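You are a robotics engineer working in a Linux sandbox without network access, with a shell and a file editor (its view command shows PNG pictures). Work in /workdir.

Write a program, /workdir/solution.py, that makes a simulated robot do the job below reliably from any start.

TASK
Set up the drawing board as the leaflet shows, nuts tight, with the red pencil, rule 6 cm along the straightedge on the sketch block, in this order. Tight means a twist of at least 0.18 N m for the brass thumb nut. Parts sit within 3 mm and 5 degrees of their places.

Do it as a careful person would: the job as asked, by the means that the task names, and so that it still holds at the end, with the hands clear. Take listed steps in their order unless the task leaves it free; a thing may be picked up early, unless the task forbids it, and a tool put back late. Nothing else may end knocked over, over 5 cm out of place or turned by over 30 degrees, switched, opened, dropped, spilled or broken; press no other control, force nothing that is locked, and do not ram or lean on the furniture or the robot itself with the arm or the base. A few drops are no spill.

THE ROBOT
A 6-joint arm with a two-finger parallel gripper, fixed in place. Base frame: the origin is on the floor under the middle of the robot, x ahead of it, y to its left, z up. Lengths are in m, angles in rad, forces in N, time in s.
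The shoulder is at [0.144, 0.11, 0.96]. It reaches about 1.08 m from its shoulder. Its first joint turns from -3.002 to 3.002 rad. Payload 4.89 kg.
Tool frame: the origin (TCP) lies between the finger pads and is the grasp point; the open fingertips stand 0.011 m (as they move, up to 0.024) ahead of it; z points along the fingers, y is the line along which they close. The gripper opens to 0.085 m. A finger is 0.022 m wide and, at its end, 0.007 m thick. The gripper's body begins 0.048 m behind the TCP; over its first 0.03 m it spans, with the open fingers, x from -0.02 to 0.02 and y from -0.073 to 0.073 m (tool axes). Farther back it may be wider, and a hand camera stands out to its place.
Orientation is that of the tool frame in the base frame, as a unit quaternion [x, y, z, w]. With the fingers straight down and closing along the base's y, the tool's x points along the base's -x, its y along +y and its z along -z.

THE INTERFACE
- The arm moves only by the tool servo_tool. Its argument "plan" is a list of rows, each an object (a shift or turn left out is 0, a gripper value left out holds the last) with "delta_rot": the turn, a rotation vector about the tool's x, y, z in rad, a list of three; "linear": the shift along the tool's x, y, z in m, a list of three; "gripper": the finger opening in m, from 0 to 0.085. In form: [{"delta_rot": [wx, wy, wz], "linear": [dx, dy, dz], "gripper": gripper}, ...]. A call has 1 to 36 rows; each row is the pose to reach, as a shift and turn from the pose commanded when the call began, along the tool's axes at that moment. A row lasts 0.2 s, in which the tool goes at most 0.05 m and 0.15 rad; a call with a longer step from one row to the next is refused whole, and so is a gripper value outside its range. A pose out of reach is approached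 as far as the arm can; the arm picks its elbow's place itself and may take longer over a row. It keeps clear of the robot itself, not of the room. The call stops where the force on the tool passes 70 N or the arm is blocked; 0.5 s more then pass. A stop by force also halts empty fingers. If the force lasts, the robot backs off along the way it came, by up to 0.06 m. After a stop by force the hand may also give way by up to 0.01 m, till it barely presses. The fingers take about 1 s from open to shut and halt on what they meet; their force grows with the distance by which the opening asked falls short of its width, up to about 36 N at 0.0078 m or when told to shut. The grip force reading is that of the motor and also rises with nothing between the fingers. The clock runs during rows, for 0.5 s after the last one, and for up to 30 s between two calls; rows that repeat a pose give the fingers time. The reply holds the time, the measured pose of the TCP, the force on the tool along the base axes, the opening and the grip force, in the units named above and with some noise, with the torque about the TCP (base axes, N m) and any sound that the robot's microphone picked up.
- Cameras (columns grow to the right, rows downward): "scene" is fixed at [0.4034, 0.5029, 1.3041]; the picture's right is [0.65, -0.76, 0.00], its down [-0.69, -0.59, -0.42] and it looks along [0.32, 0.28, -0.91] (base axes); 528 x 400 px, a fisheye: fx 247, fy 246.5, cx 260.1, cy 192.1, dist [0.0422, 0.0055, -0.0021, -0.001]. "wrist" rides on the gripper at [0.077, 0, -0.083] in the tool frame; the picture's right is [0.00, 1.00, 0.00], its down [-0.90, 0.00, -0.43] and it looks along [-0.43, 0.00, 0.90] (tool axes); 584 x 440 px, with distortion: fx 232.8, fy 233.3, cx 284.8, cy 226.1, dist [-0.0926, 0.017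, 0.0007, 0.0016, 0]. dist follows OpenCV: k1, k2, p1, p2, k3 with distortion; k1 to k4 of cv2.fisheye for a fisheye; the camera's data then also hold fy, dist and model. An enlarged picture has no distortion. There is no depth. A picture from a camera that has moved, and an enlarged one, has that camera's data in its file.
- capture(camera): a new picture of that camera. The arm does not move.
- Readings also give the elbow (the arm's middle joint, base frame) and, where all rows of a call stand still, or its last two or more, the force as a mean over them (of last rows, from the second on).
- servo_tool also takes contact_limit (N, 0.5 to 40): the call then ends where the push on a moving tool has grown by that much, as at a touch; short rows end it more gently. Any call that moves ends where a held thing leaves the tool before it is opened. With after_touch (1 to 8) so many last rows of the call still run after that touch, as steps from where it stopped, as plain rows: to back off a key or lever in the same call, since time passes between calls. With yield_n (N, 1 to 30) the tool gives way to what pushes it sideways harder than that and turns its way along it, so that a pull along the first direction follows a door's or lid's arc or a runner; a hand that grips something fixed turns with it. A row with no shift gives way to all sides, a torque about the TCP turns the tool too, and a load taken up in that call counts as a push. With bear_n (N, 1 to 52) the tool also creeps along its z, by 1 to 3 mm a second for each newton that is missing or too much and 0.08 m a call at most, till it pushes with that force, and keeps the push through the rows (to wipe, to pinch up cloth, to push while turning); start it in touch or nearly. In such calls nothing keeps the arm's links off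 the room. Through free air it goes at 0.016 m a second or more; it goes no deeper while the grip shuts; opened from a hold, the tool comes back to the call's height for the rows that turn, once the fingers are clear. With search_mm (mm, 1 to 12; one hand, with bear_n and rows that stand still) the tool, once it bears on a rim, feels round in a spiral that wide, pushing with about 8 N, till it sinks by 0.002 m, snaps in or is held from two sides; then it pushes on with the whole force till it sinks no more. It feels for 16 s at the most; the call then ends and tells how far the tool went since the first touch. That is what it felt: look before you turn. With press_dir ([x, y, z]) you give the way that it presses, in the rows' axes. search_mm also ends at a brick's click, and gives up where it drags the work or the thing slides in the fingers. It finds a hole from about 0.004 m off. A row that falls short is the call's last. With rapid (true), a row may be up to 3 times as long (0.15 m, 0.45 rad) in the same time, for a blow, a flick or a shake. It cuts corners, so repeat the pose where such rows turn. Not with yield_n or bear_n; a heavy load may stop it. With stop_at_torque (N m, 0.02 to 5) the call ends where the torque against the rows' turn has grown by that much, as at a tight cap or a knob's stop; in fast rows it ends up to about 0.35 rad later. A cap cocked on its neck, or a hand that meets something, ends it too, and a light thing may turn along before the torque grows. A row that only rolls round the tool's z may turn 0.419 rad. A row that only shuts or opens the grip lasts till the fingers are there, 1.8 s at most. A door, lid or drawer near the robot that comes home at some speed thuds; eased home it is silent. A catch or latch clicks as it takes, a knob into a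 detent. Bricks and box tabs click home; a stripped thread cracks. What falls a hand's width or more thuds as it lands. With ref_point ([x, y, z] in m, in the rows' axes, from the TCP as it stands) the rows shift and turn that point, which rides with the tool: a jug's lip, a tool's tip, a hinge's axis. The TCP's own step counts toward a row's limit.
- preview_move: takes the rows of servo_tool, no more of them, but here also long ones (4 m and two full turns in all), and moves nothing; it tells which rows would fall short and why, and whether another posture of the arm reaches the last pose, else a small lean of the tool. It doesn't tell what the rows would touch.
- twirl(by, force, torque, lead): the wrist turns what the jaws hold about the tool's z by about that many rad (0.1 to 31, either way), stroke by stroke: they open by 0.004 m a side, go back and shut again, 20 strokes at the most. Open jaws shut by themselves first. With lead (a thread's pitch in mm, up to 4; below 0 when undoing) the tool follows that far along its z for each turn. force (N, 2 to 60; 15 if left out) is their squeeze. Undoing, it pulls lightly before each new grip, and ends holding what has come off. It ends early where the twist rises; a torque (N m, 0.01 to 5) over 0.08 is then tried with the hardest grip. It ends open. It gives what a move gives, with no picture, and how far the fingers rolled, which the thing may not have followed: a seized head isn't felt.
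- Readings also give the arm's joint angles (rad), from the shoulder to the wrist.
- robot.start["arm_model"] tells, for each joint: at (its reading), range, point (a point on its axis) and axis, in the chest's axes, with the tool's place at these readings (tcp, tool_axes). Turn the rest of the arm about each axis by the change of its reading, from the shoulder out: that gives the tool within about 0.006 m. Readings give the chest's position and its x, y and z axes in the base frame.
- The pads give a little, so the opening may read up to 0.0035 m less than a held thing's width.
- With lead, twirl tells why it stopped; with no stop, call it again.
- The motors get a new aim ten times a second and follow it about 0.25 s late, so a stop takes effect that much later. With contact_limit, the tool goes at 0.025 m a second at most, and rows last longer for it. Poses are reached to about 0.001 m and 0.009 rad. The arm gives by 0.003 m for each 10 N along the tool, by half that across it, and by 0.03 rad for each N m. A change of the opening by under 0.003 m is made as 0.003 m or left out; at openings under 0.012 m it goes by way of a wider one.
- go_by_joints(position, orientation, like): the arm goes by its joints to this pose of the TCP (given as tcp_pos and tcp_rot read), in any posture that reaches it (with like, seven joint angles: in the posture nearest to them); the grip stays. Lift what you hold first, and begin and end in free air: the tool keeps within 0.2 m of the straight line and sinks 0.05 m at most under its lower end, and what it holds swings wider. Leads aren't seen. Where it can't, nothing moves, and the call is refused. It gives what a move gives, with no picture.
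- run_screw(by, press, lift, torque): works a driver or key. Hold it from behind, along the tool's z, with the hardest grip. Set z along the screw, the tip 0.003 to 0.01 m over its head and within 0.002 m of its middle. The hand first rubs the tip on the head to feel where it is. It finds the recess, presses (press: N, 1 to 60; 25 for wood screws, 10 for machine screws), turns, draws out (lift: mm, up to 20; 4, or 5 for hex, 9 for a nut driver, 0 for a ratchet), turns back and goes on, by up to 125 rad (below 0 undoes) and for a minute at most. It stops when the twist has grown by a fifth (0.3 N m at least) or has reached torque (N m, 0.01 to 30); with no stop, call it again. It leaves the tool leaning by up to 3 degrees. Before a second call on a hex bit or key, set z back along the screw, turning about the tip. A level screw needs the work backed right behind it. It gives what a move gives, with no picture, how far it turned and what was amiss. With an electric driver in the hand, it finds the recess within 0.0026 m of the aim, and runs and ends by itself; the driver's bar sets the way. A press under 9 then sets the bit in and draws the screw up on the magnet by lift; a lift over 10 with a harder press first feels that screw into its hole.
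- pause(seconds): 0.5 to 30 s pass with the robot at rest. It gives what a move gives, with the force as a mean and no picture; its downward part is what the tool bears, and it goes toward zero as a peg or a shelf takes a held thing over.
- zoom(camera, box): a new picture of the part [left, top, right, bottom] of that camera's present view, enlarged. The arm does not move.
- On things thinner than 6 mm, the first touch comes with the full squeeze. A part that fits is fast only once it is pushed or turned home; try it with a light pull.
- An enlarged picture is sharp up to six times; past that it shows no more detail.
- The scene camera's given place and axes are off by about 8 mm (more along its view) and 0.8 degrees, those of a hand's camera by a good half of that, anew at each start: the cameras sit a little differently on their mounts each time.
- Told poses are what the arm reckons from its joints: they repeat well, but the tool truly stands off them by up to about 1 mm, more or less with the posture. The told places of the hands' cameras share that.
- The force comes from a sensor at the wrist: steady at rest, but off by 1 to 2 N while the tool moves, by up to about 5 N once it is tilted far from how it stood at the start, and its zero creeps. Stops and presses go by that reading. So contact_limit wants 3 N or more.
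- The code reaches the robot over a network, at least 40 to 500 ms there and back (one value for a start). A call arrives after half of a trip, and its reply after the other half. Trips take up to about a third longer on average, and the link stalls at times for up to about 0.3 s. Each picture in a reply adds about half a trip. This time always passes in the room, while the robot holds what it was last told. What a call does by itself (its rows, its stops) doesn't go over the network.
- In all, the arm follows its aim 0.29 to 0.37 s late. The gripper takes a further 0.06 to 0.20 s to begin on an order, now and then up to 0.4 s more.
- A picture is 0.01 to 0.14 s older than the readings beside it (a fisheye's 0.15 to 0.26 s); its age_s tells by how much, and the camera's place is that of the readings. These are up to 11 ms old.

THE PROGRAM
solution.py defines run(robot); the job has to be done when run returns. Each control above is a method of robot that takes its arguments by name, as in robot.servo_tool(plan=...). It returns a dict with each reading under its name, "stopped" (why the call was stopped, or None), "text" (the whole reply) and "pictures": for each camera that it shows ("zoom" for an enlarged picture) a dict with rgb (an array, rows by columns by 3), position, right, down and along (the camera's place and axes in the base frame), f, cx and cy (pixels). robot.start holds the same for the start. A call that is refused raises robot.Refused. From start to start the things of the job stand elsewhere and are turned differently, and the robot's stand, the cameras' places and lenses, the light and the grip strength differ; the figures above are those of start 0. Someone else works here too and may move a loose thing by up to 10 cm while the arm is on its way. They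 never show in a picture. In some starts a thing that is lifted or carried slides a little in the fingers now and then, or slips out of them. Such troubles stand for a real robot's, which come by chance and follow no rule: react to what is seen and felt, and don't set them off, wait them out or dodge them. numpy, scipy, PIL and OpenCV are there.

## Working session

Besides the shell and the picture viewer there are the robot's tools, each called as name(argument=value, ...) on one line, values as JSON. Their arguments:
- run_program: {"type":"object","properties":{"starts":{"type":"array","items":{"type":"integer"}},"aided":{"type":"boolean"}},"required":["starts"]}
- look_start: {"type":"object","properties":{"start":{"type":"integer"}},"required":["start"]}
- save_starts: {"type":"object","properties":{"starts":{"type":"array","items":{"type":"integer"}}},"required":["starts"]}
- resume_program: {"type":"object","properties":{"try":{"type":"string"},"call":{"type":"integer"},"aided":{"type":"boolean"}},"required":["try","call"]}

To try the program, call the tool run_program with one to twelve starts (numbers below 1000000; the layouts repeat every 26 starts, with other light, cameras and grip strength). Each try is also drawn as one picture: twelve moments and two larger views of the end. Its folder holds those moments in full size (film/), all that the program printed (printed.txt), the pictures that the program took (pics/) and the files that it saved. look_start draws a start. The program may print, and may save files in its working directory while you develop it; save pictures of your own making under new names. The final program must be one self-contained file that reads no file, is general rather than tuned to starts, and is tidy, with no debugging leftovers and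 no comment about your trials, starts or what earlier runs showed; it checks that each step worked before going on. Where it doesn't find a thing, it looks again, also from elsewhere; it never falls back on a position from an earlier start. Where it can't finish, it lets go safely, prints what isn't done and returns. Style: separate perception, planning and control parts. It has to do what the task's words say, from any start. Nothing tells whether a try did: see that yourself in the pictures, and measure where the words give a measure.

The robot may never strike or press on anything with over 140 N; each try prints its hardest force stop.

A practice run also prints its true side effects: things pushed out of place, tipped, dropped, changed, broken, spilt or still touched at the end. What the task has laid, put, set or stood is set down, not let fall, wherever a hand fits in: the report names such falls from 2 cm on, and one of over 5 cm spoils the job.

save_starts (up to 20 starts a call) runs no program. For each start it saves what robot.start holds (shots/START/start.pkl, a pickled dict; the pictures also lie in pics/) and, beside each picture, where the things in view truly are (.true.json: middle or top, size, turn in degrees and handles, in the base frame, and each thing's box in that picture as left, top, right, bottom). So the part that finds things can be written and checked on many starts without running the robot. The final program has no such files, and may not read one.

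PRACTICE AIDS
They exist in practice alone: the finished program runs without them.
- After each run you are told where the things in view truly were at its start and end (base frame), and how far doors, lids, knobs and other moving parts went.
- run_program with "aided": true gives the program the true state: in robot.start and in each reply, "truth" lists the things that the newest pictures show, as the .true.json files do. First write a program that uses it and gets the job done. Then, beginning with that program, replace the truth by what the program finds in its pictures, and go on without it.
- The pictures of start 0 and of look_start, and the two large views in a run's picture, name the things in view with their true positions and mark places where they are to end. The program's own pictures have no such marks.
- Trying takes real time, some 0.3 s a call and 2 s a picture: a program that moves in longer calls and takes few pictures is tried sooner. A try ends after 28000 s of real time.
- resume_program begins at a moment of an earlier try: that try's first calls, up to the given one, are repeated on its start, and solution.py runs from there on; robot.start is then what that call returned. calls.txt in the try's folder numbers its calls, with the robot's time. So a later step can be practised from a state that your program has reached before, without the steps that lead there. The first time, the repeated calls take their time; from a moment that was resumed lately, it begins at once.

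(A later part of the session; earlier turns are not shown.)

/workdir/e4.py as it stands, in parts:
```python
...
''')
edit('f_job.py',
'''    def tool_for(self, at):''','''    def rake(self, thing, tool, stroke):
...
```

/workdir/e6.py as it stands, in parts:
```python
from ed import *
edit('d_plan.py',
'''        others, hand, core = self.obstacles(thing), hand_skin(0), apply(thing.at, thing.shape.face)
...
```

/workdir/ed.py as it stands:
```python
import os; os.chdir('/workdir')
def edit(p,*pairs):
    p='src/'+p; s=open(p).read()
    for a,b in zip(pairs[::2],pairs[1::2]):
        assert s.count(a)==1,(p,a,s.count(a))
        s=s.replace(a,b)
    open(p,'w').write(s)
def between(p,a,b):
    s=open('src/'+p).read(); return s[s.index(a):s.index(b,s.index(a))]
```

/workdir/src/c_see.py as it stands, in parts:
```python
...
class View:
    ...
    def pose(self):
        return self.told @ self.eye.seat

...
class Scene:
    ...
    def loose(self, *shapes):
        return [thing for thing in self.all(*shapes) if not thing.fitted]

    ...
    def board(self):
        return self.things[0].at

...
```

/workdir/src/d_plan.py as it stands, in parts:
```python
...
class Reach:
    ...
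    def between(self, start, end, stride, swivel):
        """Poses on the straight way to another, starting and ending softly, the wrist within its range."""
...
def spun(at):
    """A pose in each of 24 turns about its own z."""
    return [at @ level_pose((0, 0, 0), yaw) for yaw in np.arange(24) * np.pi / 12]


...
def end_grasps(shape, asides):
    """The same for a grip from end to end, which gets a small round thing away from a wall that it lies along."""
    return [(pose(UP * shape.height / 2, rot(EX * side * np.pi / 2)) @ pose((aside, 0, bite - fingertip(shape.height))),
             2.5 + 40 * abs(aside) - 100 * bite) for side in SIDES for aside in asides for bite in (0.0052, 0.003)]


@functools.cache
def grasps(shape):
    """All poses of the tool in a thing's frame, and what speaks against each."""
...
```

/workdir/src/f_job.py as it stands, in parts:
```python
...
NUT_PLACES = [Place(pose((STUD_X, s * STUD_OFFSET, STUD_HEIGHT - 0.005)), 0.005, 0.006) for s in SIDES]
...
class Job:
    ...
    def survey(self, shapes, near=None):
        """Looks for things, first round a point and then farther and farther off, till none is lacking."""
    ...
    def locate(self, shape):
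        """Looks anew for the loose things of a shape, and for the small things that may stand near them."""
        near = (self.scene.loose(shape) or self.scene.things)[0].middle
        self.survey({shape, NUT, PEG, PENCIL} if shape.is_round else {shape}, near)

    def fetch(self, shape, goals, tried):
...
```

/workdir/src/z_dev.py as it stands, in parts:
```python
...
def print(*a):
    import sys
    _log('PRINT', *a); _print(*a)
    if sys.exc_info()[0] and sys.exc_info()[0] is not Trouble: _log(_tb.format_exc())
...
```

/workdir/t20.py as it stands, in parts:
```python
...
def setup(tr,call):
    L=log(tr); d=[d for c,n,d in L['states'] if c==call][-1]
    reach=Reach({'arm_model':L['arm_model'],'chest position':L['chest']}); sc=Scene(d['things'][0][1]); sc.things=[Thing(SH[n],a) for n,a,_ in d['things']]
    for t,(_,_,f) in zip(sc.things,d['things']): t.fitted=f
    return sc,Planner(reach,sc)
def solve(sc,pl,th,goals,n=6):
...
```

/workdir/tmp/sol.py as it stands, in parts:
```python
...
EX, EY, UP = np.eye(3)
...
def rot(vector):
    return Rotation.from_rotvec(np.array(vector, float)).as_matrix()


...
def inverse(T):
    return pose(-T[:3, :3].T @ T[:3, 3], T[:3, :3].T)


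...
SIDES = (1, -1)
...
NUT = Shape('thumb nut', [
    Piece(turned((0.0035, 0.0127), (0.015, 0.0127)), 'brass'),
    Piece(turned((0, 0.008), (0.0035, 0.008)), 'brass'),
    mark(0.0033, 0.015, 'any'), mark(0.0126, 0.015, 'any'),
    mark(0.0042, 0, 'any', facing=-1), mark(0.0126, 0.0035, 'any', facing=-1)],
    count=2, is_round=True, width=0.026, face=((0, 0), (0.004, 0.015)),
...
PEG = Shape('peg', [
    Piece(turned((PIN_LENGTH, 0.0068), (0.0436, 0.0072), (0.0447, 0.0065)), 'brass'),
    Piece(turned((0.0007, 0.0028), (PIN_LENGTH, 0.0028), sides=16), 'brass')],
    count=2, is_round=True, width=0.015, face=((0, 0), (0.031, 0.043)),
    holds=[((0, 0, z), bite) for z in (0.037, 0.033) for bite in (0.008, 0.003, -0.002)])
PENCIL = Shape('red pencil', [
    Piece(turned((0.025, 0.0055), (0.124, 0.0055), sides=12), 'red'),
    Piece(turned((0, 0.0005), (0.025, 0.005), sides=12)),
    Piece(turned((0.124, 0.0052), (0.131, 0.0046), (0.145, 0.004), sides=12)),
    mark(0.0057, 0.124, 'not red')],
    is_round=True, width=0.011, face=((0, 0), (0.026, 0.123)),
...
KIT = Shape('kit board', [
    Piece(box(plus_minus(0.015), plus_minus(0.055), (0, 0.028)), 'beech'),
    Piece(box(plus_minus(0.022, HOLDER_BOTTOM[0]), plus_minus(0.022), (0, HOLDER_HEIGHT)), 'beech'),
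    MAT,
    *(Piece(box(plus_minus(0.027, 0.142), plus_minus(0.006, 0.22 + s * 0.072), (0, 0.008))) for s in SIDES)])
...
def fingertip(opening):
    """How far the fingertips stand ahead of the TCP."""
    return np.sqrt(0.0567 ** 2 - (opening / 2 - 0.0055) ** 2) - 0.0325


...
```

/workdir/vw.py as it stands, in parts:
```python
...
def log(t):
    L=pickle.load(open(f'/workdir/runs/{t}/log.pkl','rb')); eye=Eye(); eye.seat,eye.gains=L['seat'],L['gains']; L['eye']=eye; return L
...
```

View /workdir/tmp/v.png

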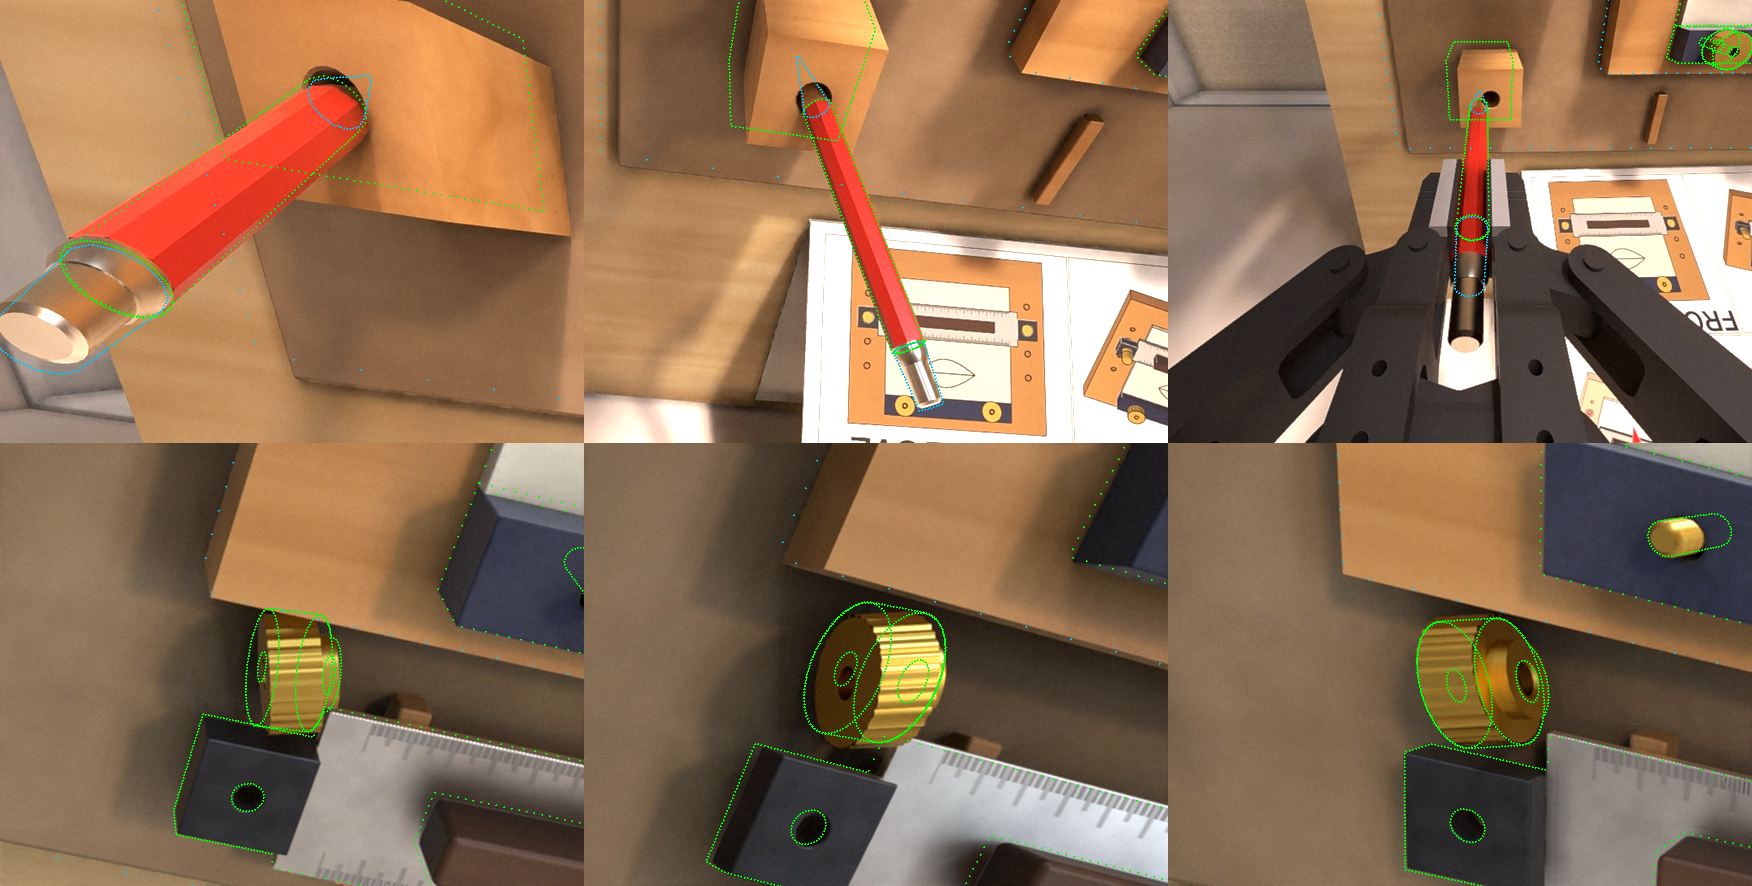

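```bash
cd /workdir && python3 - <<'E'
from ed import *
edit('d_plan.py',
between('d_plan.py',"    return [(pose(UP * shape.height / 2, rot(EX","@functools.cache\ndef grasps"),
'''    bites = (0.0052, 0.003, -0.001, -0.004) if shape is NUT else (0.0052, 0.003)
    return [(pose(UP * shape.height / 2, rot(EX * side * np.pi / 2)) @ pose((aside, 0, bite - fingertip(shape.height))),
             2.5 + 40 * abs(aside) - 100 * bite) for side in SIDES for aside in asides for bite in bites]


''')
edit('f_job.py',
"""        \"\"\"Looks anew for the loose things of a shape, and for the small things that may stand near them.\"\"\"
        near = (self.scene.loose(shape) or self.scene.things)[0].middle
        self.survey({shape, NUT, PEG, PENCIL} if shape.is_round else {shape}, near)
""",
"""        \"\"\"Looks anew for the loose things of a shape, and for what may stand near them.\"\"\"
        near = (self.scene.loose(shape) or self.scene.things)[0].middle
        self.survey({shape} | ({NUT, PEG, PENCIL} if shape.is_round else set()) | ({KIT} if shape is PENCIL else set()),
                    near)
""")
E
python3 st.py 023_start56; cat > t41.py <<'E'
from t20 import *
L=log('023_start56'); c=L['states'][-1][0]
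sc,pl=setup('023_start56',c); nut=sc.loose(NUT)[0]; print((inverse(sc.board)@nut.at)[:3,3])
print(solve(sc,pl,nut,spun(sc.board@NUT_PLACES[1].at)))
E
python3 t41.py; grep "PRINT\|DROP\|take >\|park >\|rake\|track_board" runs/023_start55/dev.txt | awk '{k=$0; if ($4=="track_board") {v=$7 $8; sub(/.$/,"",v); x=substr($7,2,5) substr($8,1,5); if (x==p) next; p=x}; print}' | cut -c1-140 | head -70
```

```text
023_start56 [(34, 'fit_part'), (68, 'fit_part'), (78, 'screw_on'), (78, 'fit_part'), (110, 'screw_on'), (110, 'fit_part'), (154, 'screw_on'), (154, 'fit_part'), (203, 'screw_on'), (203, 'fit_part'), (223, 'screw_on'), (223, 'fit_part'), (243, 'screw_on'), (243, 'fit_part')]
[ 0.1441 -0.0935 -0.0065]
15>15 u0 rest l90 21s | 52>38 u12 GOAL 0s
[88 c51 p26] take > slope 45>45 open 0.038 yaw -59>-90 grasp [ -0.     -20.3832  32.3832]
[119 c63 p29] track_board = False [0.6953 0.3401 0.7594] yaw 0.06 s0.0
[216 c105 p47] take > slope 47>0 open 0.040 yaw -87>15 grasp [-4.      0.     27.7018]
[257 c116 p48] DROP thumb nut [  77.3 -295.3   23.8] lean 48.9 yaw 3.4
[258 c117 p48] PRINT Mishap: forced drop.
[290 c138 p58] take > slope 0>0 open 0.040 yaw -0>15 grasp [ 0.      0.     24.7018]
[309 c147 p59] PRINT Mishap: the thumb nut left the fingers.
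[340 c168 p69] take > slope 15>0 open 0.029 yaw 95>90 grasp [-16.248  -12.6358   7.5   ]
[387 c176 p70] park > thumb nut [ -42.3 -250.4   -2.8] lean 90.0 yaw -90.0
[435 c202 p81] take > slope 48>45 open 0.040 yaw 6>90 grasp [-20.2867  -5.4358  18.6886]
[476 c215 p84] track_board = True [0.6944 0.3396 0.7594] yaw -0.07 s0.71
[521 c232 p90] track_board = True [0.6898 0.3378 0.7593] yaw 0.27 s0.75
[851 c274 p96] track_board = True [0.6896 0.3382 0.7593] yaw 0.35 s0.75
[876 c291 p106] take > slope 24>8 open 0.040 yaw -91>15 grasp [ 2.4411  0.     27.5418]
[945 c321 p115] track_board = True [0.6897 0.3379 0.7593] yaw 0.36 s0.77
[1336 c376 p127] track_board = True [0.6897 0.3381 0.7593] yaw 0.19 s0.77
[1662 c398 p133] track_board = True [0.6895 0.3379 0.7593] yaw 0.04 s0.78
[1882 c448 p158] take > slope 0>0 open 0.028 yaw 90>90 grasp [ 0.      0.     30.1802]
[1906 c458 p161] track_board = True [0.6888 0.3379 0.7593] yaw -0.13 s0.81
[1934 c479 p170] track_board = True [0.6893 0.338  0.7593] yaw -0.08 s0.68
[1946 c491 p179] track_board = True [0.6894 0.3379 0.7593] yaw -0.08 s0.66
[1972 c508 p189] take > slope 0>0 open 0.029 yaw 0>30 grasp [ 0.      0.     53.1647]
[1992 c517 p190] DROP peg [  60.6 -109.1   17.9] lean 11.4 yaw 6.8
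[1993 c518 p190] PRINT Mishap: forced drop.
[2011 c534 p199] track_board = True [0.6893 0.3382 0.7593] yaw -0.05 s0.68
[2036 c551 p209] take > slope 4>0 open 0.059 yaw 64>90 grasp [-18.6384   8.      22.35  ]
[2081 c558 p210] park > peg [  -6.  -238.4   -8.2] lean 90.0 yaw -180.0
[2155 c608 p236] take > slope 0>0 open 0.029 yaw 30>30 grasp [ 0.      0.     53.1647]
[2208 c641 p249] track_board = True [0.6894 0.3379 0.7593] yaw -0.06 s0.68
[2220 c650 p255] track_board = True [0.6894 0.3382 0.7593] yaw 0.01 s0.69
[2257 c679 p274] take > slope 50>38 open 0.029 yaw 2>30 grasp [-19.2311   0.      48.921 ]
[2283 c689 p275] PRINT Mishap: the peg left the fingers.
[2302 c705 p284] track_board = True [0.6893 0.3379 0.7593] yaw -0.07 s0.67
[2329 c722 p294] take > slope 57>30 open 0.029 yaw -171>15 grasp [-16.5465   0.      53.6593]
[2355 c730 p295] PRINT Mishap: the peg left the fingers.
[2421 c773 p320] take > slope 50>38 open 0.029 yaw 9>30 grasp [-19.2311   0.      48.921 ]
[2454 c784 p323] track_board = True [0.6888 0.3379 0.7593] yaw -0.02 s0.82
[2488 c808 p333] track_board = True [0.6894 0.3381 0.7593] yaw -0.05 s0.65
[2547 c855 p364] take > slope 3>0 open 0.025 yaw -0>-0 grasp [  0.    0.  107.2]
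[2566 c864 p365] DROP red pencil [ 109.3 -202.4   51.9] lean 9.4 yaw -5.3
[2568 c865 p365] PRINT Mishap: forced drop.
[2620 c907 p390] take > slope 0>15 open 0.025 yaw 156>-0 grasp [-21.2   0.   47. ]
[2662 c917 p391] park > red pencil [172.3 242.1  -9.7] lean 90.0 yaw 90.1
[2674 c920 p391] DROP red pencil [149.5 160.5  50.8] lean 87.2 yaw 175.0
[2675 c921 p391] PRINT Mishap: forced drop.
[2717 c951 p407] take > slope 33>53 open 0.025 yaw 39>-75 grasp [-21.6892   0.      91.5589]
[2738 c958 p408] park > red pencil [ 141.3 -217.8  -15.4] lean 0.0 yaw 105.2
[2812 c989 p421] take > slope 2>0 open 0.025 yaw 30>30 grasp [  0.    0.  107.2]
[2877 c1025 p423] park > red pencil [ 141.3 -217.8  -15.4] lean 0.0 yaw -29.8
[2926 c1051 p435] PRINT The line measures 2.2 cm.
[2959 c1077 p451] take > slope 1>0 open 0.025 yaw -45>45 grasp [  0.    0.  107.2]
[3021 c1109 p453] park > red pencil [ 141.2 -217.8  -15.4] lean 0.0 yaw 45.2
[3070 c1135 p465] PRINT The line measures 6.2 cm.
[3082 c1144 p471] PRINT The board is set up and the line is ruled.
```

```bash
cd /workdir && ls && wc -l src/*.py && cat build.py && awk 'length>120' src/[a-f]_*.py
```

```text
ana.py
ana1.py
ana2.py
ana3.py
build.py
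devlib.py
e1.py
e2.py
e3.py
e4.py
e5.py
e6.py
ed.py
exp.py
lg.sh
mont.py
off.py
pics
runs
shots
showlog.py
solution.py
src
st.py
start0
stats.py
t1.py
t10.py
t11.py
t12.py
t13.py
t14.py
t15.py
t16.py
t17.py
t18.py
t19.py
t2.py
t20.py
t21.py
t21b.py
t22.py
t23.py
t24.py
t25.py
t26.py
t27.py
t28.py
t29.py
t3.py
t30.py
t31.py
t32.py
t33.py
t34.py
t35.py
t36.py
t37.py
t38.py
t39.py
t4.py
t40.py
t41.py
t5.py
t6.py
t7.py
t8.py
t9.py
tmp
vw.py
  111 src/a_head.py
  215 src/b_kit.py
  584 src/c_see.py
  352 src/d_plan.py
  147 src/e_control.py
  463 src/f_job.py
  103 src/z_dev.py
 1975 total
"""build.py            final program
build.py dev [code]    with logging
build.py resume TRY:CALL[,TRY:CALL] code"""
import glob,sys,pickle,base64,re
def source(): return ''.join(open(f).read() for f in sorted(glob.glob('/workdir/src/[a-h]_*.py')))
if __name__=='__main__':
    s=source(); a=sys.argv[1:]
    if a:
        res=None; code=a[1] if len(a)>1 else 'job.run()'
        if a[0]=='resume':
            ds=[]
            for tc in a[1].split(','):
                tr,call=tc.split(':')
                L=pickle.load(open(f'/workdir/runs/{tr}/log.pkl','rb')); d=[d for c,n,d in L['states'] if c==int(call)][0]
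                t=float(re.findall(r'\[(\d+) c%s '%call,open(f'/workdir/runs/{tr}/dev.txt').read())[0])
                d.update(arm_model=L['arm_model'],chest=L['chest'],t=t,call=int(call)); ds.append(d)
            res=base64.b64encode(pickle.dumps(ds)).decode(); code=a[2]
        s+=open('/workdir/src/z_dev.py').read()+f'_RESUME = {res!r}\n_CODE = {code!r}\n'
    open('/workdir/solution.py','w').write(s)
```

```bash
cd /workdir && cat src/a_head.py src/b_kit.py
```

```text
"""Sets up the drawing board as its leaflet shows and rules a line on the sketch block.

The parts of this file: geometry, perception (pictures to poses), planning (poses to
grasps and paths), control (moves and touches) and the job itself.
Lengths are in m, angles in rad, forces in N. A pose is a 4 x 4 matrix in the base frame.
"""
import collections
import functools
import itertools

import cv2
import numpy as np
from scipy.linalg import block_diag
from scipy.optimize import least_squares
from scipy.spatial import ConvexHull
from scipy.spatial.transform import Rotation

# ======================================================================================
# Geometry
# ======================================================================================

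EX, EY, UP = np.eye(3)
FINGERS_DOWN = np.diag([-1.0, 1.0, -1.0])


class Trouble(Exception):
    """A step did not go as planned."""


class Blocked(Trouble):
    """A thing is not to be found or got at, which another try seldom changes."""


class Impasse(Exception):
    """The job cannot go on."""


def unit(v):
    v = np.asarray(v, float)
    return v / np.maximum(np.linalg.norm(v, axis=-1, keepdims=True), 1e-12)


def rot(vector):
    return Rotation.from_rotvec(np.array(vector, float)).as_matrix()


def rotvec(matrix):
    return Rotation.from_matrix(np.array(matrix)).as_rotvec()


def wrap(angle):
    return (angle + np.pi) % (2 * np.pi) - np.pi


def angle_between(a, b):
    return float(np.arccos(np.clip(unit(a) @ unit(b), -1, 1)))


def swing(a, b):
    """The smallest turn that takes direction a to direction b."""
    axis = np.cross(a, b)
    if np.linalg.norm(axis) < 1e-9:
        axis = np.cross(a, EX if abs(unit(a)[0]) < 0.9 else EY)
    return rot(unit(axis) * angle_between(a, b))


def pose(position=(0, 0, 0), turn=None):
    T = np.eye(4)
    T[:3, 3] = position
    if turn is not None:
        T[:3, :3] = turn
    return T


def level_pose(position, yaw):
    return pose(position, rot(UP * yaw))


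def inverse(T):
    return pose(-T[:3, :3].T @ T[:3, 3], T[:3, :3].T)


def apply(T, points):
    return np.asarray(points, float) @ T[:3, :3].T + T[:3, 3]


def shifted(T, by):
    return pose(T[:3, 3] + by, T[:3, :3])


def heading(T):
    return float(np.arctan2(T[1, 0], T[0, 0]))


def lean(T):
    """The angle between a thing's own z and the vertical."""
    return angle_between(T[:3, 2], UP)


def tool_turn(yaw, tilt=(0, 0, 0)):
    """Fingers down, turned by yaw about the vertical, then tilted by a level rotation vector."""
    return rot(tilt) @ rot(UP * yaw) @ FINGERS_DOWN


def tool_yaw(tool):
    turn = tool[:3, :3] @ FINGERS_DOWN
    return np.arctan2(turn[1, 0] - turn[0, 1], turn[0, 0] + turn[1, 1])


def tool_tilt(tool):
    return rotvec(swing(-UP, tool[:3, 2]))


# ======================================================================================
# Shapes of the kit and of the hand
# ======================================================================================

def box(x, y, z):
    return np.array(list(itertools.product(x, y, z)), float)


def plus_minus(half, middle=0.0):
    return middle - half, middle + half


def turned(*profile, at=(0, 0), sides=32):
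    """Corners of a round body, from pairs of height and radius."""
    angles = np.arange(sides) * 2 * np.pi / sides
    return np.array([(at[0] + r * np.cos(a), at[1] + r * np.sin(a), z) for z, r in profile for a in angles])


class Piece:
    """A convex body of one colour, or a flat mark that faces up (1) or down (-1)."""

    def __init__(self, corners, colour=None, facing=0):
        self.corners, self.colour, self.facing = corners, colour, facing
        self.low, self.high = corners.min(0), corners.max(0)

    def planes(self):
        return np.unique(ConvexHull(self.corners).equations.round(6), axis=0)

    def distance(self, points):
        """How far points lie outside; never too much, and below zero within."""
        return (points @ self.planes[:, :3].T + self.planes[:, 3]).max(-1)

    def hides(self, points, eye):
        """Whether the body stands between each point and an eye."""
        start = points @ self.planes[:, :3].T + self.planes[:, 3] + 0.0003
        slope = (eye - points) @ self.planes[:, :3].T + 1e-12
        crossing = -start / slope
        return np.where(slope < 0, crossing, 0).max(1).clip(0) < np.where(slope > 0, crossing, 1).min(1)

    def skin(self, spacing):
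        """Points all over the surface."""
        points = []
        for a, b, c in self.corners[ConvexHull(self.corners).simplices]:
            n = int(max(np.linalg.norm(e) for e in (a - b, b - c, c - a)) / spacing) + 1
            i, j = np.array([(i, j) for i in range(n + 1) for j in range(n + 1 - i)]).T / n
            points.append(a + np.outer(i, b - a) + np.outer(j, c - a))
        points = np.vstack([self.corners] + points)
        _, first = np.unique((points / spacing).round(), axis=0, return_index=True)
        return points[np.union1d(first, np.arange(len(self.corners)))]


class Shape:
    """A kind of thing. The first piece is the one by which it is found.

    A round thing has its axis along z; a flat one is long in y and gripped across x.
    width: what the fingers read on it; face: where the pads can bear, as a box in its middle
    plane; holds: pairs of a point to grip at and how far the fingertips pass it.
    """

    def __init__(self, name, pieces, count=1, is_round=False, width=None, face=None, holds=()):
        self.name, self.pieces, self.count, self.is_round = name, pieces, count, is_round
        self.width, self.holds = width, holds
        self.solids = [piece for piece in pieces if not piece.facing]
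        self.corners = np.vstack([piece.corners for piece in pieces])
        self.middle, self.height = (pieces[0].low + pieces[0].high) / 2, self.corners[:, 2].max()
        self.size = np.ptp(self.corners, axis=0).max()
        if face is not None:
            self.face = box([0], *(np.arange(low, high + 1e-6, 0.001) for low, high in face))

    def skin(self):
        return np.vstack([piece.skin(0.008) for piece in self.solids])


class Thing:
    """A shape at a pose; fitted once it is seen to sit at its place on the board."""

    def __init__(self, shape, at):
        self.shape, self.at, self.fitted = shape, at, False

    @property
    def middle(self):
        return apply(self.at, self.shape.middle)

    @property
    def corners(self):
        return apply(self.at, self.shape.corners)

    @property
    def skin(self):
        return apply(self.at, self.shape.skin)

    def width(self, tool=np.eye(4)):
        """What the fingers read on the thing, with the tool at this pose."""
        end_to_end = self.shape.is_round and abs(tool[:3, 1] @ self.at[:3, 2]) > 0.7
        return self.shape.height if end_to_end else self.shape.width

    def moved(self, by):
        return Thing(self.shape, by @ self.at)

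    def overturned(self):
        return Thing(self.shape, self.at @ pose(self.shape.middle, rot(EX * np.pi)) @ pose(-self.shape.middle))

    def distance(self, points, within=0.03):
        """How near the nearest of these points comes, up to a bound."""
        local = self.at[:3, :3].T @ points.T - self.at[:3, :3].T @ self.at[:3, 3:]
        low, high = local.min(1), local.max(1)
        for piece in self.shape.solids:
            start, end = piece.low - within, piece.high + within
            if (low < end).all() and (high > start).all():
                near = local[:, ((local > start[:, None]) & (local < end[:, None])).all(0)]
                within = piece.distance(near.T).min(initial=within)
        return within


def mark(radius, height, colour, at=(0, 0), facing=1):
    return Piece(turned((height, radius), at=at), colour, facing)


LUG_OFFSET, RING_RADIUS = 0.103, 0.0093
STUD_X, STUD_OFFSET, STUD_HEIGHT = 0.105, 0.055, 0.027
BOARD_HEIGHT, MAT_HEIGHT, PAPER_HEIGHT, SPINE_HEIGHT, LUG_HEIGHT = 0.020, 0.009, 0.005, 0.016, 0.010
PLATE_HALF_WIDTH, PIN_LENGTH, HOLDER_HEIGHT, HOLDER_BOTTOM = 0.021, 0.0245, 0.055, (0.1, 0, 0.004)
SIDES = (1, -1)

BOARD = Shape('drawing board', [
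    Piece(box((-0.09, 0.13), plus_minus(0.125), (-BOARD_HEIGHT, 0))),
    *(mark(RING_RADIUS, 0, 'red', (0, s * LUG_OFFSET)) for s in SIDES),
    *(mark(0.0037, 0, 'dark', (x, s * LUG_OFFSET)) for x in (-0.03, 0.03, 0.06) for s in SIDES),
    *(Piece(turned((0, 0.0029), (STUD_HEIGHT - 0.001, 0.0029), (STUD_HEIGHT, 0.002), at=(STUD_X, s * STUD_OFFSET),
                   sides=16), 'brass') for s in SIDES)])

BLOCK = Shape('sketch block', [
    Piece(box(plus_minus(0.012), plus_minus(0.08), (0, SPINE_HEIGHT)), 'blue'),
    Piece(box((-0.158, -0.012), plus_minus(0.08), (0, PAPER_HEIGHT)), 'white')],
    width=0.024, face=(plus_minus(0.08), (0.006, SPINE_HEIGHT)),
    holds=[((0, y, 0.012), bite) for y in (0, 0.03, -0.03, 0.06, -0.06) for bite in (0.0045, 0, -0.005)])

STRAIGHTEDGE = Shape('straightedge', [
    Piece(box(plus_minus(0.007), plus_minus(0.06), (0.003, 0.02)), 'warm'),
    Piece(box(plus_minus(PLATE_HALF_WIDTH), plus_minus(0.09), (0, 0.003)), 'grey'),
    *(Piece(box(plus_minus(0.013), plus_minus(0.013, s * LUG_OFFSET), (0, LUG_HEIGHT)), 'grey') for s in SIDES),
    *(mark(0.0036, LUG_HEIGHT, 'dark', (0, s * LUG_OFFSET)) for s in SIDES)],
    width=0.014, face=(plus_minus(0.06), (0.004, 0.02)),
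    holds=[((0, y, 0.012), bite) for y in (0, 0.03, -0.03) for bite in (0.006, 0.001, -0.004)])

NUT = Shape('thumb nut', [
    Piece(turned((0.0035, 0.0127), (0.015, 0.0127)), 'brass'),
    Piece(turned((0, 0.008), (0.0035, 0.008)), 'brass'),
    mark(0.0033, 0.015, 'any'), mark(0.0126, 0.015, 'any'),
    mark(0.0042, 0, 'any', facing=-1), mark(0.0126, 0.0035, 'any', facing=-1)],
    count=2, is_round=True, width=0.026, face=((0, 0), (0.004, 0.015)),
    holds=[((0, 0, 0.009), bite) for bite in (0.005, 0.008, 0.002)])

PEG = Shape('peg', [
    Piece(turned((PIN_LENGTH, 0.0068), (0.0436, 0.0072), (0.0447, 0.0065)), 'brass'),
    Piece(turned((0.0007, 0.0028), (PIN_LENGTH, 0.0028), sides=16), 'brass')],
    count=2, is_round=True, width=0.015, face=((0, 0), (0.031, 0.043)),
    holds=[((0, 0, z), bite) for z in (0.037, 0.033) for bite in (0.008, 0.003, -0.002)])

PENCIL = Shape('red pencil', [
    Piece(turned((0.025, 0.0055), (0.124, 0.0055), sides=12), 'red'),
    Piece(turned((0, 0.0005), (0.025, 0.005), sides=12)),
    Piece(turned((0.124, 0.0052), (0.131, 0.0046), (0.145, 0.004), sides=12)),
    mark(0.0057, 0.124, 'not red')],
    is_round=True, width=0.011, face=((0, 0), (0.026, 0.123)),
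    holds=[((0, 0, z), bite) for z, bite in ((0.102, 0.019), (0.11, 0.019), (0.085, 0.008), (0.085, 0.003),
                                             (0.085, -0.002), (0.055, 0.003), (0.118, 0.003), (0.031, 0.003))])

MAT = Piece(box((-0.14, 0.18), (-0.08, 0.58), (-MAT_HEIGHT, 0)))

KIT = Shape('kit board', [
    Piece(box(plus_minus(0.015), plus_minus(0.055), (0, 0.028)), 'beech'),
    Piece(box(plus_minus(0.022, HOLDER_BOTTOM[0]), plus_minus(0.022), (0, HOLDER_HEIGHT)), 'beech'),
    MAT,
    *(Piece(box(plus_minus(0.027, 0.142), plus_minus(0.006, 0.22 + s * 0.072), (0, 0.008))) for s in SIDES)])

TABLE = Shape('table with the leaflet', [
    Piece(box((-0.6, 0.6), (-0.6, 1.2), (-0.05, -MAT_HEIGHT))),
    Piece(np.vstack([box((0.195, 0.4), (0.005, 0.54), [-MAT_HEIGHT]), box((0.39, 0.4), (0.005, 0.54), [0.26])]))])


def fingertip(opening):
    """How far the fingertips stand ahead of the TCP."""
    return np.sqrt(0.0567 ** 2 - (opening / 2 - 0.0055) ** 2) - 0.0325


def finger_pieces(opening):
    tip, gap = fingertip(opening), opening / 2
    pieces = []
    for s in SIDES:
        def slab(half, inner, outer, z):
            return box(plus_minus(half), (s * inner, s * outer), [z])
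        knuckle = slab(0.019, gap + 0.003, gap + 0.033, tip - 0.048)
        pieces += [Piece(np.vstack([slab(0.011, gap, gap + 0.008, tip), slab(0.011, gap, gap + 0.014, tip - 0.02),
                                    slab(0.011, gap, gap + 0.014, tip - 0.038)])),
                   Piece(np.vstack([slab(0.019, gap + 0.005, gap + 0.022, tip - 0.032), knuckle])),
                   Piece(np.vstack([knuckle, slab(0.019, 0.005, 0.07, -0.06), slab(0.019, 0.005, 0.07, -0.078)]))]
    return pieces


HAND_BODY = [Piece(box(plus_minus(0.02), plus_minus(0.04), (-0.08, -0.048))),
             Piece(turned((-0.066, 0.03), (-0.09, 0.04), (-0.15, 0.042), (-0.29, 0.06), sides=12)),
             Piece(box((-0.057, 0), plus_minus(0.02), (-0.12, -0.073))),
             Piece(box((0.03, 0.103), plus_minus(0.03), (-0.125, -0.074)))]


@functools.cache
def hand_skin(opening):
    """Points all over the hand, in the tool frame."""
    fingers = [piece.skin(0.004 if k % 3 == 0 else 0.008) for k, piece in enumerate(finger_pieces(opening))]
    return np.vstack(fingers + [piece.skin(0.012) for piece in HAND_BODY])
```

```bash
cd /workdir && cat src/c_see.py | head -330
```

```text
# ======================================================================================
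# Perception
# ======================================================================================

BEECH, FULL = np.exp([0.28, 0, -0.42]), 246
COLOURS = {
    'brass': lambda r, g, b: 2 * g - r - b - 0.40,
    'red': lambda r, g, b: np.minimum(r - g - 0.45, r + b - 2 * g - 0.15),
    'not red': lambda r, g, b: -COLOURS['red'](r, g, b),
    'blue': lambda r, g, b: b - r - 0.15,
    'grey': lambda r, g, b: b - r + 0.22,
    'warm': lambda r, g, b: r - b - 0.30,
    'white': lambda r, g, b: np.minimum(b - r + 0.2, g - np.percentile(g, 95) + 0.6),
    'beech': lambda r, g, b: r - b - 0.57,
}


class Eye:
    """How the wrist camera differs from what is told of it: its seat and its colour cast."""

    def __init__(self):
        self.seat = np.eye(4)
        self.gains = np.ones(3)


class View:
    """One picture of the wrist camera, with the hand as it stood."""

    def __init__(self, picture, eye, tool, opening):
        self.rgb, self.eye, self.tool, self.opening = picture['rgb'], eye, tool, opening
        left, _, right = np.linalg.svd(np.array([picture[k] for k in ('right', 'down', 'along')]).T)
        self.told = pose(picture['position'], left @ right)
        self.focal = np.array([picture['f'], picture.get('fy', picture['f'])])
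        self.middle = np.array([picture['cx'], picture['cy']]) - 0.5
        self.distortion = np.array(picture.get('dist', np.zeros(5)), float)
        self.size = np.array(self.rgb.shape[1::-1])
        self.shades = {}

    @property
    def pose(self):
        return self.told @ self.eye.seat

    def flat(self, points):
        """Points of the room on the plane one unit ahead of the camera."""
        q = apply(inverse(self.pose), points)
        return q[..., :2] / np.maximum(q[..., 2:], 0.005)

    def bend(self, flat):
        k1, k2, p1, p2, k3 = self.distortion
        flat = flat / np.maximum(1, np.linalg.norm(flat, axis=-1, keepdims=True) / 3)
        x, y = flat[..., 0], flat[..., 1]
        r2 = x * x + y * y
        scale = 1 + r2 * (k1 + r2 * (k2 + r2 * k3))
        bent = np.stack([x * scale + 2 * p1 * x * y + p2 * (r2 + 2 * x * x),
                         y * scale + 2 * p2 * x * y + p1 * (r2 + 2 * y * y)], -1)
        return bent * self.focal + self.middle

    def unbend(self, pixels):
        flat = (np.asarray(pixels, float) - self.middle) / self.focal
        for _ in range(12 if self.distortion.any() else 0):
            flat = flat + (pixels - self.bend(flat)) / self.focal
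        return flat

    def project(self, points):
        return self.bend(self.flat(points))

    def rays(self, flat):
        return unit(np.concatenate([flat, np.ones_like(flat[..., :1])], -1)) @ self.pose[:3, :3].T

    def on_level(self, flat, height):
        rays, origin = self.rays(flat), self.pose[:3, 3]
        return origin + rays * (height - origin[2]) / np.minimum(rays[..., 2:], -0.05)

    def frames(self, pixels, border=0):
        return np.all((pixels >= border) & (pixels <= self.size - 1 - border), axis=-1)

    def smooth(self):
        return cv2.GaussianBlur(self.rgb.astype(np.float32), (0, 0), 1.0)

    def channels(self):
        """Logarithms of red, green and blue, free of the cast. What is overexposed is made up as for wood or paper."""
        r, g, b = np.moveaxis(np.log((self.smooth + 3) * self.eye.gains.astype(np.float32)), -1, 0)
        g = np.where(self.smooth[..., 1] > FULL, np.maximum(g, b), g)
        r = np.where(self.smooth[..., 0] > FULL, np.maximum(r, g + np.clip(0.67 * (g - b), 0, 0.28)), r)
        return r, g, b

    def shade(self, colour):
        """A map that is above zero where the picture has this colour."""
        key = colour, tuple(self.eye.gains)
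        if key not in self.shades:
            self.shades[key] = COLOURS[colour](*self.channels()).astype(np.float32)
        return self.shades[key]

    def fingers(self):
        """The pixels that the hand covers."""
        covered = np.zeros(self.rgb.shape[:2], np.uint8)
        for piece in finger_pieces(self.opening):
            flat = self.flat(apply(self.tool, piece.corners))
            loop = flat[cv2.convexHull(flat.astype(np.float32), returnPoints=False)[:, 0]]
            loop = np.linspace(loop, np.roll(loop, -1, 0), 8, endpoint=False, axis=1).reshape(-1, 2)
            cv2.fillPoly(covered, [self.bend(loop).round().astype(np.int32)], 1)
        return covered > 0

    def shows(self, pixels):
        """Whether these pixels are in the picture and free of the hand."""
        u, v = np.clip(pixels.round().astype(int), 0, self.size - 1).T
        return self.frames(pixels, 3) & ~self.fingers[v, u]


def read_at(image, pixels):
    return cv2.remap(image, pixels.astype(np.float32), None, cv2.INTER_LINEAR, borderMode=cv2.BORDER_REPLICATE)


def outlines(mask, least=8):
    found, _ = cv2.findContours(mask.astype(np.uint8), cv2.RETR_EXTERNAL, cv2.CHAIN_APPROX_NONE)
    return [c[:, 0].astype(float) for c in found if len(c) >= least]


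def fit_circle(points):
    """The middle, radius and scatter of a circle through points on a level."""
    mean = points[:, :2].mean(0)
    p = points[:, :2] - mean
    s = np.linalg.lstsq(np.c_[2 * p, np.ones(len(p))], (p ** 2).sum(1), rcond=None)[0]
    radii = np.linalg.norm(p - s[:2], axis=1)
    return mean + s[:2], radii.mean(), radii.std()


def ring_outlines(view):
    """Outlines of the round red marks on wood."""
    wood = view.shade('warm') > 0
    rings = []
    for outline in outlines(view.shade('red') > 0, 12):
        flat = view.unbend(outline)
        _, radius, scatter = fit_circle(view.on_level(flat, view.pose[2, 3] - 1))
        around = 1.6 * outline - 0.6 * outline.mean(0)
        if scatter < 0.16 * radius and view.frames(outline, 2).all():
            if read_at(wood.astype(np.float32), around[None]).mean() > 0.7:
                rings.append(flat)
    return rings


def ring_pair(view):
    """The outlines of the board's two red rings and the height that their spacing implies."""
    best, least = None, 0.35
    for pair in itertools.combinations(ring_outlines(view), 2):
        (a, size_a, _), (b, size_b, _) = (fit_circle(view.on_level(o, view.pose[2, 3] - 1)) for o in pair)
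        drop = 2 * LUG_OFFSET / np.linalg.norm(a - b)
        misfit = max(abs(size * drop / RING_RADIUS - 1) for size in (size_a, size_b))
        if misfit < least:
            best, least = (pair, view.pose[2, 3] - drop), misfit
    return best


def calibrate(eye, views):
    """Finds the camera's seat from views of the rings. Gives the rings' middles and the misfit."""
    pairs = [(view, ring_pair(view)) for view in views]
    pairs = [(view, *found) for view, found in pairs if found]
    if len(pairs) < 4:
        raise Trouble('the red rings are in too few pictures')

    def middles(view, pair, height):
        return np.array([fit_circle(view.on_level(o, height))[0] for o in pair])

    first = middles(*pairs[0])
    pairs = [(view, pair if (middles(view, pair, h)[0] - first.mean(0)) @ (first[0] - first[1]) > 0
              else pair[::-1], h) for view, pair, h in pairs]

    def misfit(x):
        eye.seat = pose(x[:3], rot(x[3:6]))
        along = LUG_OFFSET * np.array([np.cos(x[9]), np.sin(x[9])])
        errors = [middles(view, pair, x[8]) - [x[6:8] + along, x[6:8] - along] for view, pair, _ in pairs]
        return np.r_[np.ravel(errors) / 0.0002, x[:3] / 0.005, x[3:6] / 0.015]

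    across = first[0] - first[1]
    guess = np.r_[np.zeros(6), first.mean(0), pairs[0][2], np.arctan2(across[1], across[0])]
    x = least_squares(misfit, guess, x_scale=0.001, loss='soft_l1', f_scale=2).x
    scatter = 0.0002 * np.sqrt(np.mean(misfit(x)[:-6] ** 2))
    return level_pose(x[6:9], x[9] - np.pi / 2), scatter


def balance(eye, views, board):
    """Takes the colour cast from the bare middle of the board."""
    spots = apply(board, box(np.linspace(-0.06, 0.06, 8), np.linspace(-0.07, 0.07, 8), [0]))
    colour = np.median(np.vstack([read_at(view.smooth, view.project(spots)[None])[0] for view in views]), 0) + 3
    red, green, blue = BEECH * colour[1] / colour
    eye.gains = np.array([min(red, 0.99 / blue) if colour[0] > FULL else red, green, blue])


def silhouette(view, pieces, at, spacing=5):
    """Points on the outline that pieces of one colour would have, and its normals in the picture."""
    loops = []
    for piece in pieces:
        corners = apply(at, piece.corners)
        flat = view.flat(corners)
        order = cv2.convexHull(flat.astype(np.float32), returnPoints=False)[:, 0]
        edges = np.roll(flat[order], -1, 0) - flat[order]
        loops.append((corners[order], flat[order], edges, unit(edges[:, ::-1] * (1, -1))))
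    points, normals = [], []
    for k, (corners, _, edges, outward) in enumerate(loops):
        ends = np.r_[0, np.cumsum(np.linalg.norm(edges, axis=1) + 1e-9)]
        count = int(np.clip(ends[-1] * view.focal[0] / spacing, 12, 160))
        index = np.interp((np.arange(count) + 0.5) * ends[-1] / count, ends, np.arange(len(ends)))
        edge, part = index.astype(int), (index % 1)[:, None]
        on_loop = corners[edge] * (1 - part) + corners[(edge + 1) % len(corners)] * part
        beyond = view.flat(on_loop) + outward[edge] / view.focal[0]
        free = np.ones(count, bool)
        for _, flat, _, other in () if pieces[k].facing else loops[:k] + loops[k + 1:]:
            free &= (beyond @ other.T - (flat * other).sum(1)).max(1) > 0
        points.append(on_loop[free])
        normals.append(outward[edge][free])
    return np.vstack(points), np.vstack(normals)


def edge_offsets(view, colour, pixels, normals, reach):
    """How many pixels along each normal the colour ends; not a number where it does not.

    'dark' is darker than what lies beyond, and 'any' is any colour but that beyond.
    """
    steps = np.linspace(-1, 1, 25) * reach[:, None]
    line = pixels[:, None] + steps[..., None] * normals[:, None]
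    if colour in COLOURS:
        shade = read_at(view.shade(colour), line)
    else:
        logs = np.log(read_at(view.smooth, line) + 5)
        shade = -logs[..., 1] if colour == 'dark' else np.linalg.norm(logs - logs[:, -1:], axis=2)
        low, high = shade.min(1, keepdims=True), shade.max(1, keepdims=True)
        shade = shade - np.maximum((low + high) / 2, low + 0.2)
    inner, outer = shade[:, :-1], shade[:, 1:]
    crossings = steps[:, :-1] + np.diff(steps) * inner / np.maximum(inner - outer, 1e-6)
    crossings[(inner <= 0) | (outer > 0)] = 1e4
    offsets = crossings[np.arange(len(pixels)), np.abs(crossings).argmin(1)]
    found = offsets < 1e3
    steps = np.where(found, offsets, 0)[:, None] + np.arange(-3.5, 4)
    profile = read_at(view.smooth, pixels[:, None] + steps[..., None] * normals[:, None])
    slope = (np.diff(profile, axis=1) ** 2).sum(2) + 1e-3
    return np.where(found, offsets + slope @ np.arange(-3, 4) / slope.sum(1), np.nan)


def hidden(points, eye, things):
    """Whether any of the things stands between each point and an eye."""
    covered = np.zeros(len(points), bool)
    for thing in things:
        local, seat = apply(inverse(thing.at), points), apply(inverse(thing.at), eye)
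        low, high = np.minimum(local.min(0), seat), np.maximum(local.max(0), seat)
        for piece in thing.shape.solids:
            if np.all(piece.low < high) and np.all(piece.high > low):
                covered |= piece.hides(local, seat)
    return covered


def outline_gaps(views, thing, reach, others):
    """For points of a thing's outlines: place, outward direction, gap to the edge seen, size of a pixel."""
    rows = [np.zeros((0, 8))]
    for view, colour in itertools.product(views, dict.fromkeys(p.colour for p in thing.shape.pieces if p.colour)):
        eye = view.pose[:3, 3]
        slant = unit(eye - thing.middle) @ thing.at[:3, 2]
        pieces = [p for p in thing.shape.pieces if p.colour == colour and (not p.facing or p.facing * slant > 0.3)]
        sharp = np.linalg.norm(eye - thing.middle) < 0.0004 * view.focal[0]
        if not pieces or colour == 'any' and not sharp:
            continue
        points, normals = silhouette(view, pieces, thing.at)
        shown = view.shows(view.project(points))
        if shown.any():
            shown &= ~hidden(points, eye, [thing, *others])
        if not shown.any():
            continue
        points, normals = points[shown], normals[shown]
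        flat = view.flat(points)
        pixels = view.bend(flat)
        outward = unit(np.c_[normals, -(normals * flat).sum(1)] @ view.pose[:3, :3].T)
        pixel = 1e-4 / np.maximum(((view.project(points + 1e-4 * outward) - pixels) * normals).sum(1), 1e-3)
        wide, narrow = (np.maximum(span / pixel, 3) for span in (reach, min(reach, 0.003)))
        offsets = edge_offsets(view, colour, pixels, normals, wide if colour in COLOURS else narrow)
        if reach < 0.003 and (thing.shape in (STRAIGHTEDGE, PENCIL) or sharp and thing.shape.is_round):
            offsets = np.where(np.isnan(offsets), edge_offsets(view, 'any', pixels, normals, narrow), offsets)
        rows.append(np.c_[points, outward, offsets * pixel, pixel])
    rows = np.vstack(rows)
    return rows[:, :3], rows[:, 3:6], rows[:, 6], rows[:, 7]


def support(views, thing, others=()):
    """The share of a thing's outlines that lies on edges of its colours."""
    _, _, gaps, pixel = outline_gaps(views, thing, 0.001, others)
    return float(np.nansum(np.exp(-0.5 * (gaps / (0.0004 + 0.7 * pixel)) ** 2)) / max(len(gaps), 15))


def fit(views, guess, others=(), reach=0.006, shift=0.02, turn=0.5, frame=None):
    """Moves a thing till its outlines lie on the edges seen. Gives it and its support.

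    shift and turn tell how far the guess may be off, along and about the axes of a frame, by default at its middle.
    """
    thing, frame = Thing(guess.shape, guess.at), pose(guess.middle) if frame is None else frame
    axes, pivot = frame[:3, :3], apply(inverse(guess.at), frame[:3, 3])
    doubt = np.r_[np.broadcast_to(shift, 3), np.broadcast_to(turn, 3), 0.0003]
    prior = block_diag(axes.T, axes.T, 1) / doubt[:, None]
    for stage in np.repeat(np.geomspace(reach, 0.001, 4), 2):
        points, outward, gaps, pixel = outline_gaps(views, thing, stage, others)
        seen = np.isfinite(gaps)
        if seen.sum() < 6:
            return thing, 0.0
        points, outward, gaps, pixel = points[seen], outward[seen], gaps[seen], pixel[seen]
        middle = apply(thing.at, pivot)
        slopes = np.c_[outward, np.cross(points - middle, outward), np.ones(len(gaps))]
        gone = np.r_[middle - frame[:3, 3], rotvec(thing.at[:3, :3] @ guess.at[:3, :3].T), 0]
        step = np.zeros(7)
        for _ in range(3):
            outlying = np.hypot(1, (gaps - slopes @ step) / (0.3 * stage + 0.3 * pixel))
            weights = 1 / (0.0008 + pixel) / outlying ** 1.5
            step = np.linalg.lstsq(np.vstack([slopes * weights[:, None], prior]),
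                                   np.r_[gaps * weights, -prior @ gone], rcond=None)[0]
        thing.at = pose(middle + step[:3], rot(step[3:6])) @ shifted(thing.at, -middle)
    return thing, support(views, thing, others)


def patches(view, colour, height, length, width):
    """The middle and the two ends, as rays, of each patch of a colour that is about so long and wide."""
    mask = (view.shade(colour) > 0) & ~view.fingers
    mask = cv2.morphologyEx(mask.astype(np.uint8), cv2.MORPH_OPEN, np.ones((3, 3), np.uint8))
    count, labels, stats, _ = cv2.connectedComponentsWithStats(mask, connectivity=4)
    found = []
    for k in np.flatnonzero((stats[:count, 4] > 15) & (stats[:count, 4] < 0.1 * mask.size)):
        spots = view.on_level(view.unbend(np.argwhere(labels == k)[:, ::-1]), height)
        spread, directions = np.linalg.eigh(np.cov(spots[:, :2].T))
        across, along = np.sqrt(12 * np.maximum(spread, 0))
        if length[0] < along < length[1] and width[0] < across < width[1]:
            found.append((spots.mean(0), np.r_[directions[:, 1], 0]))
```

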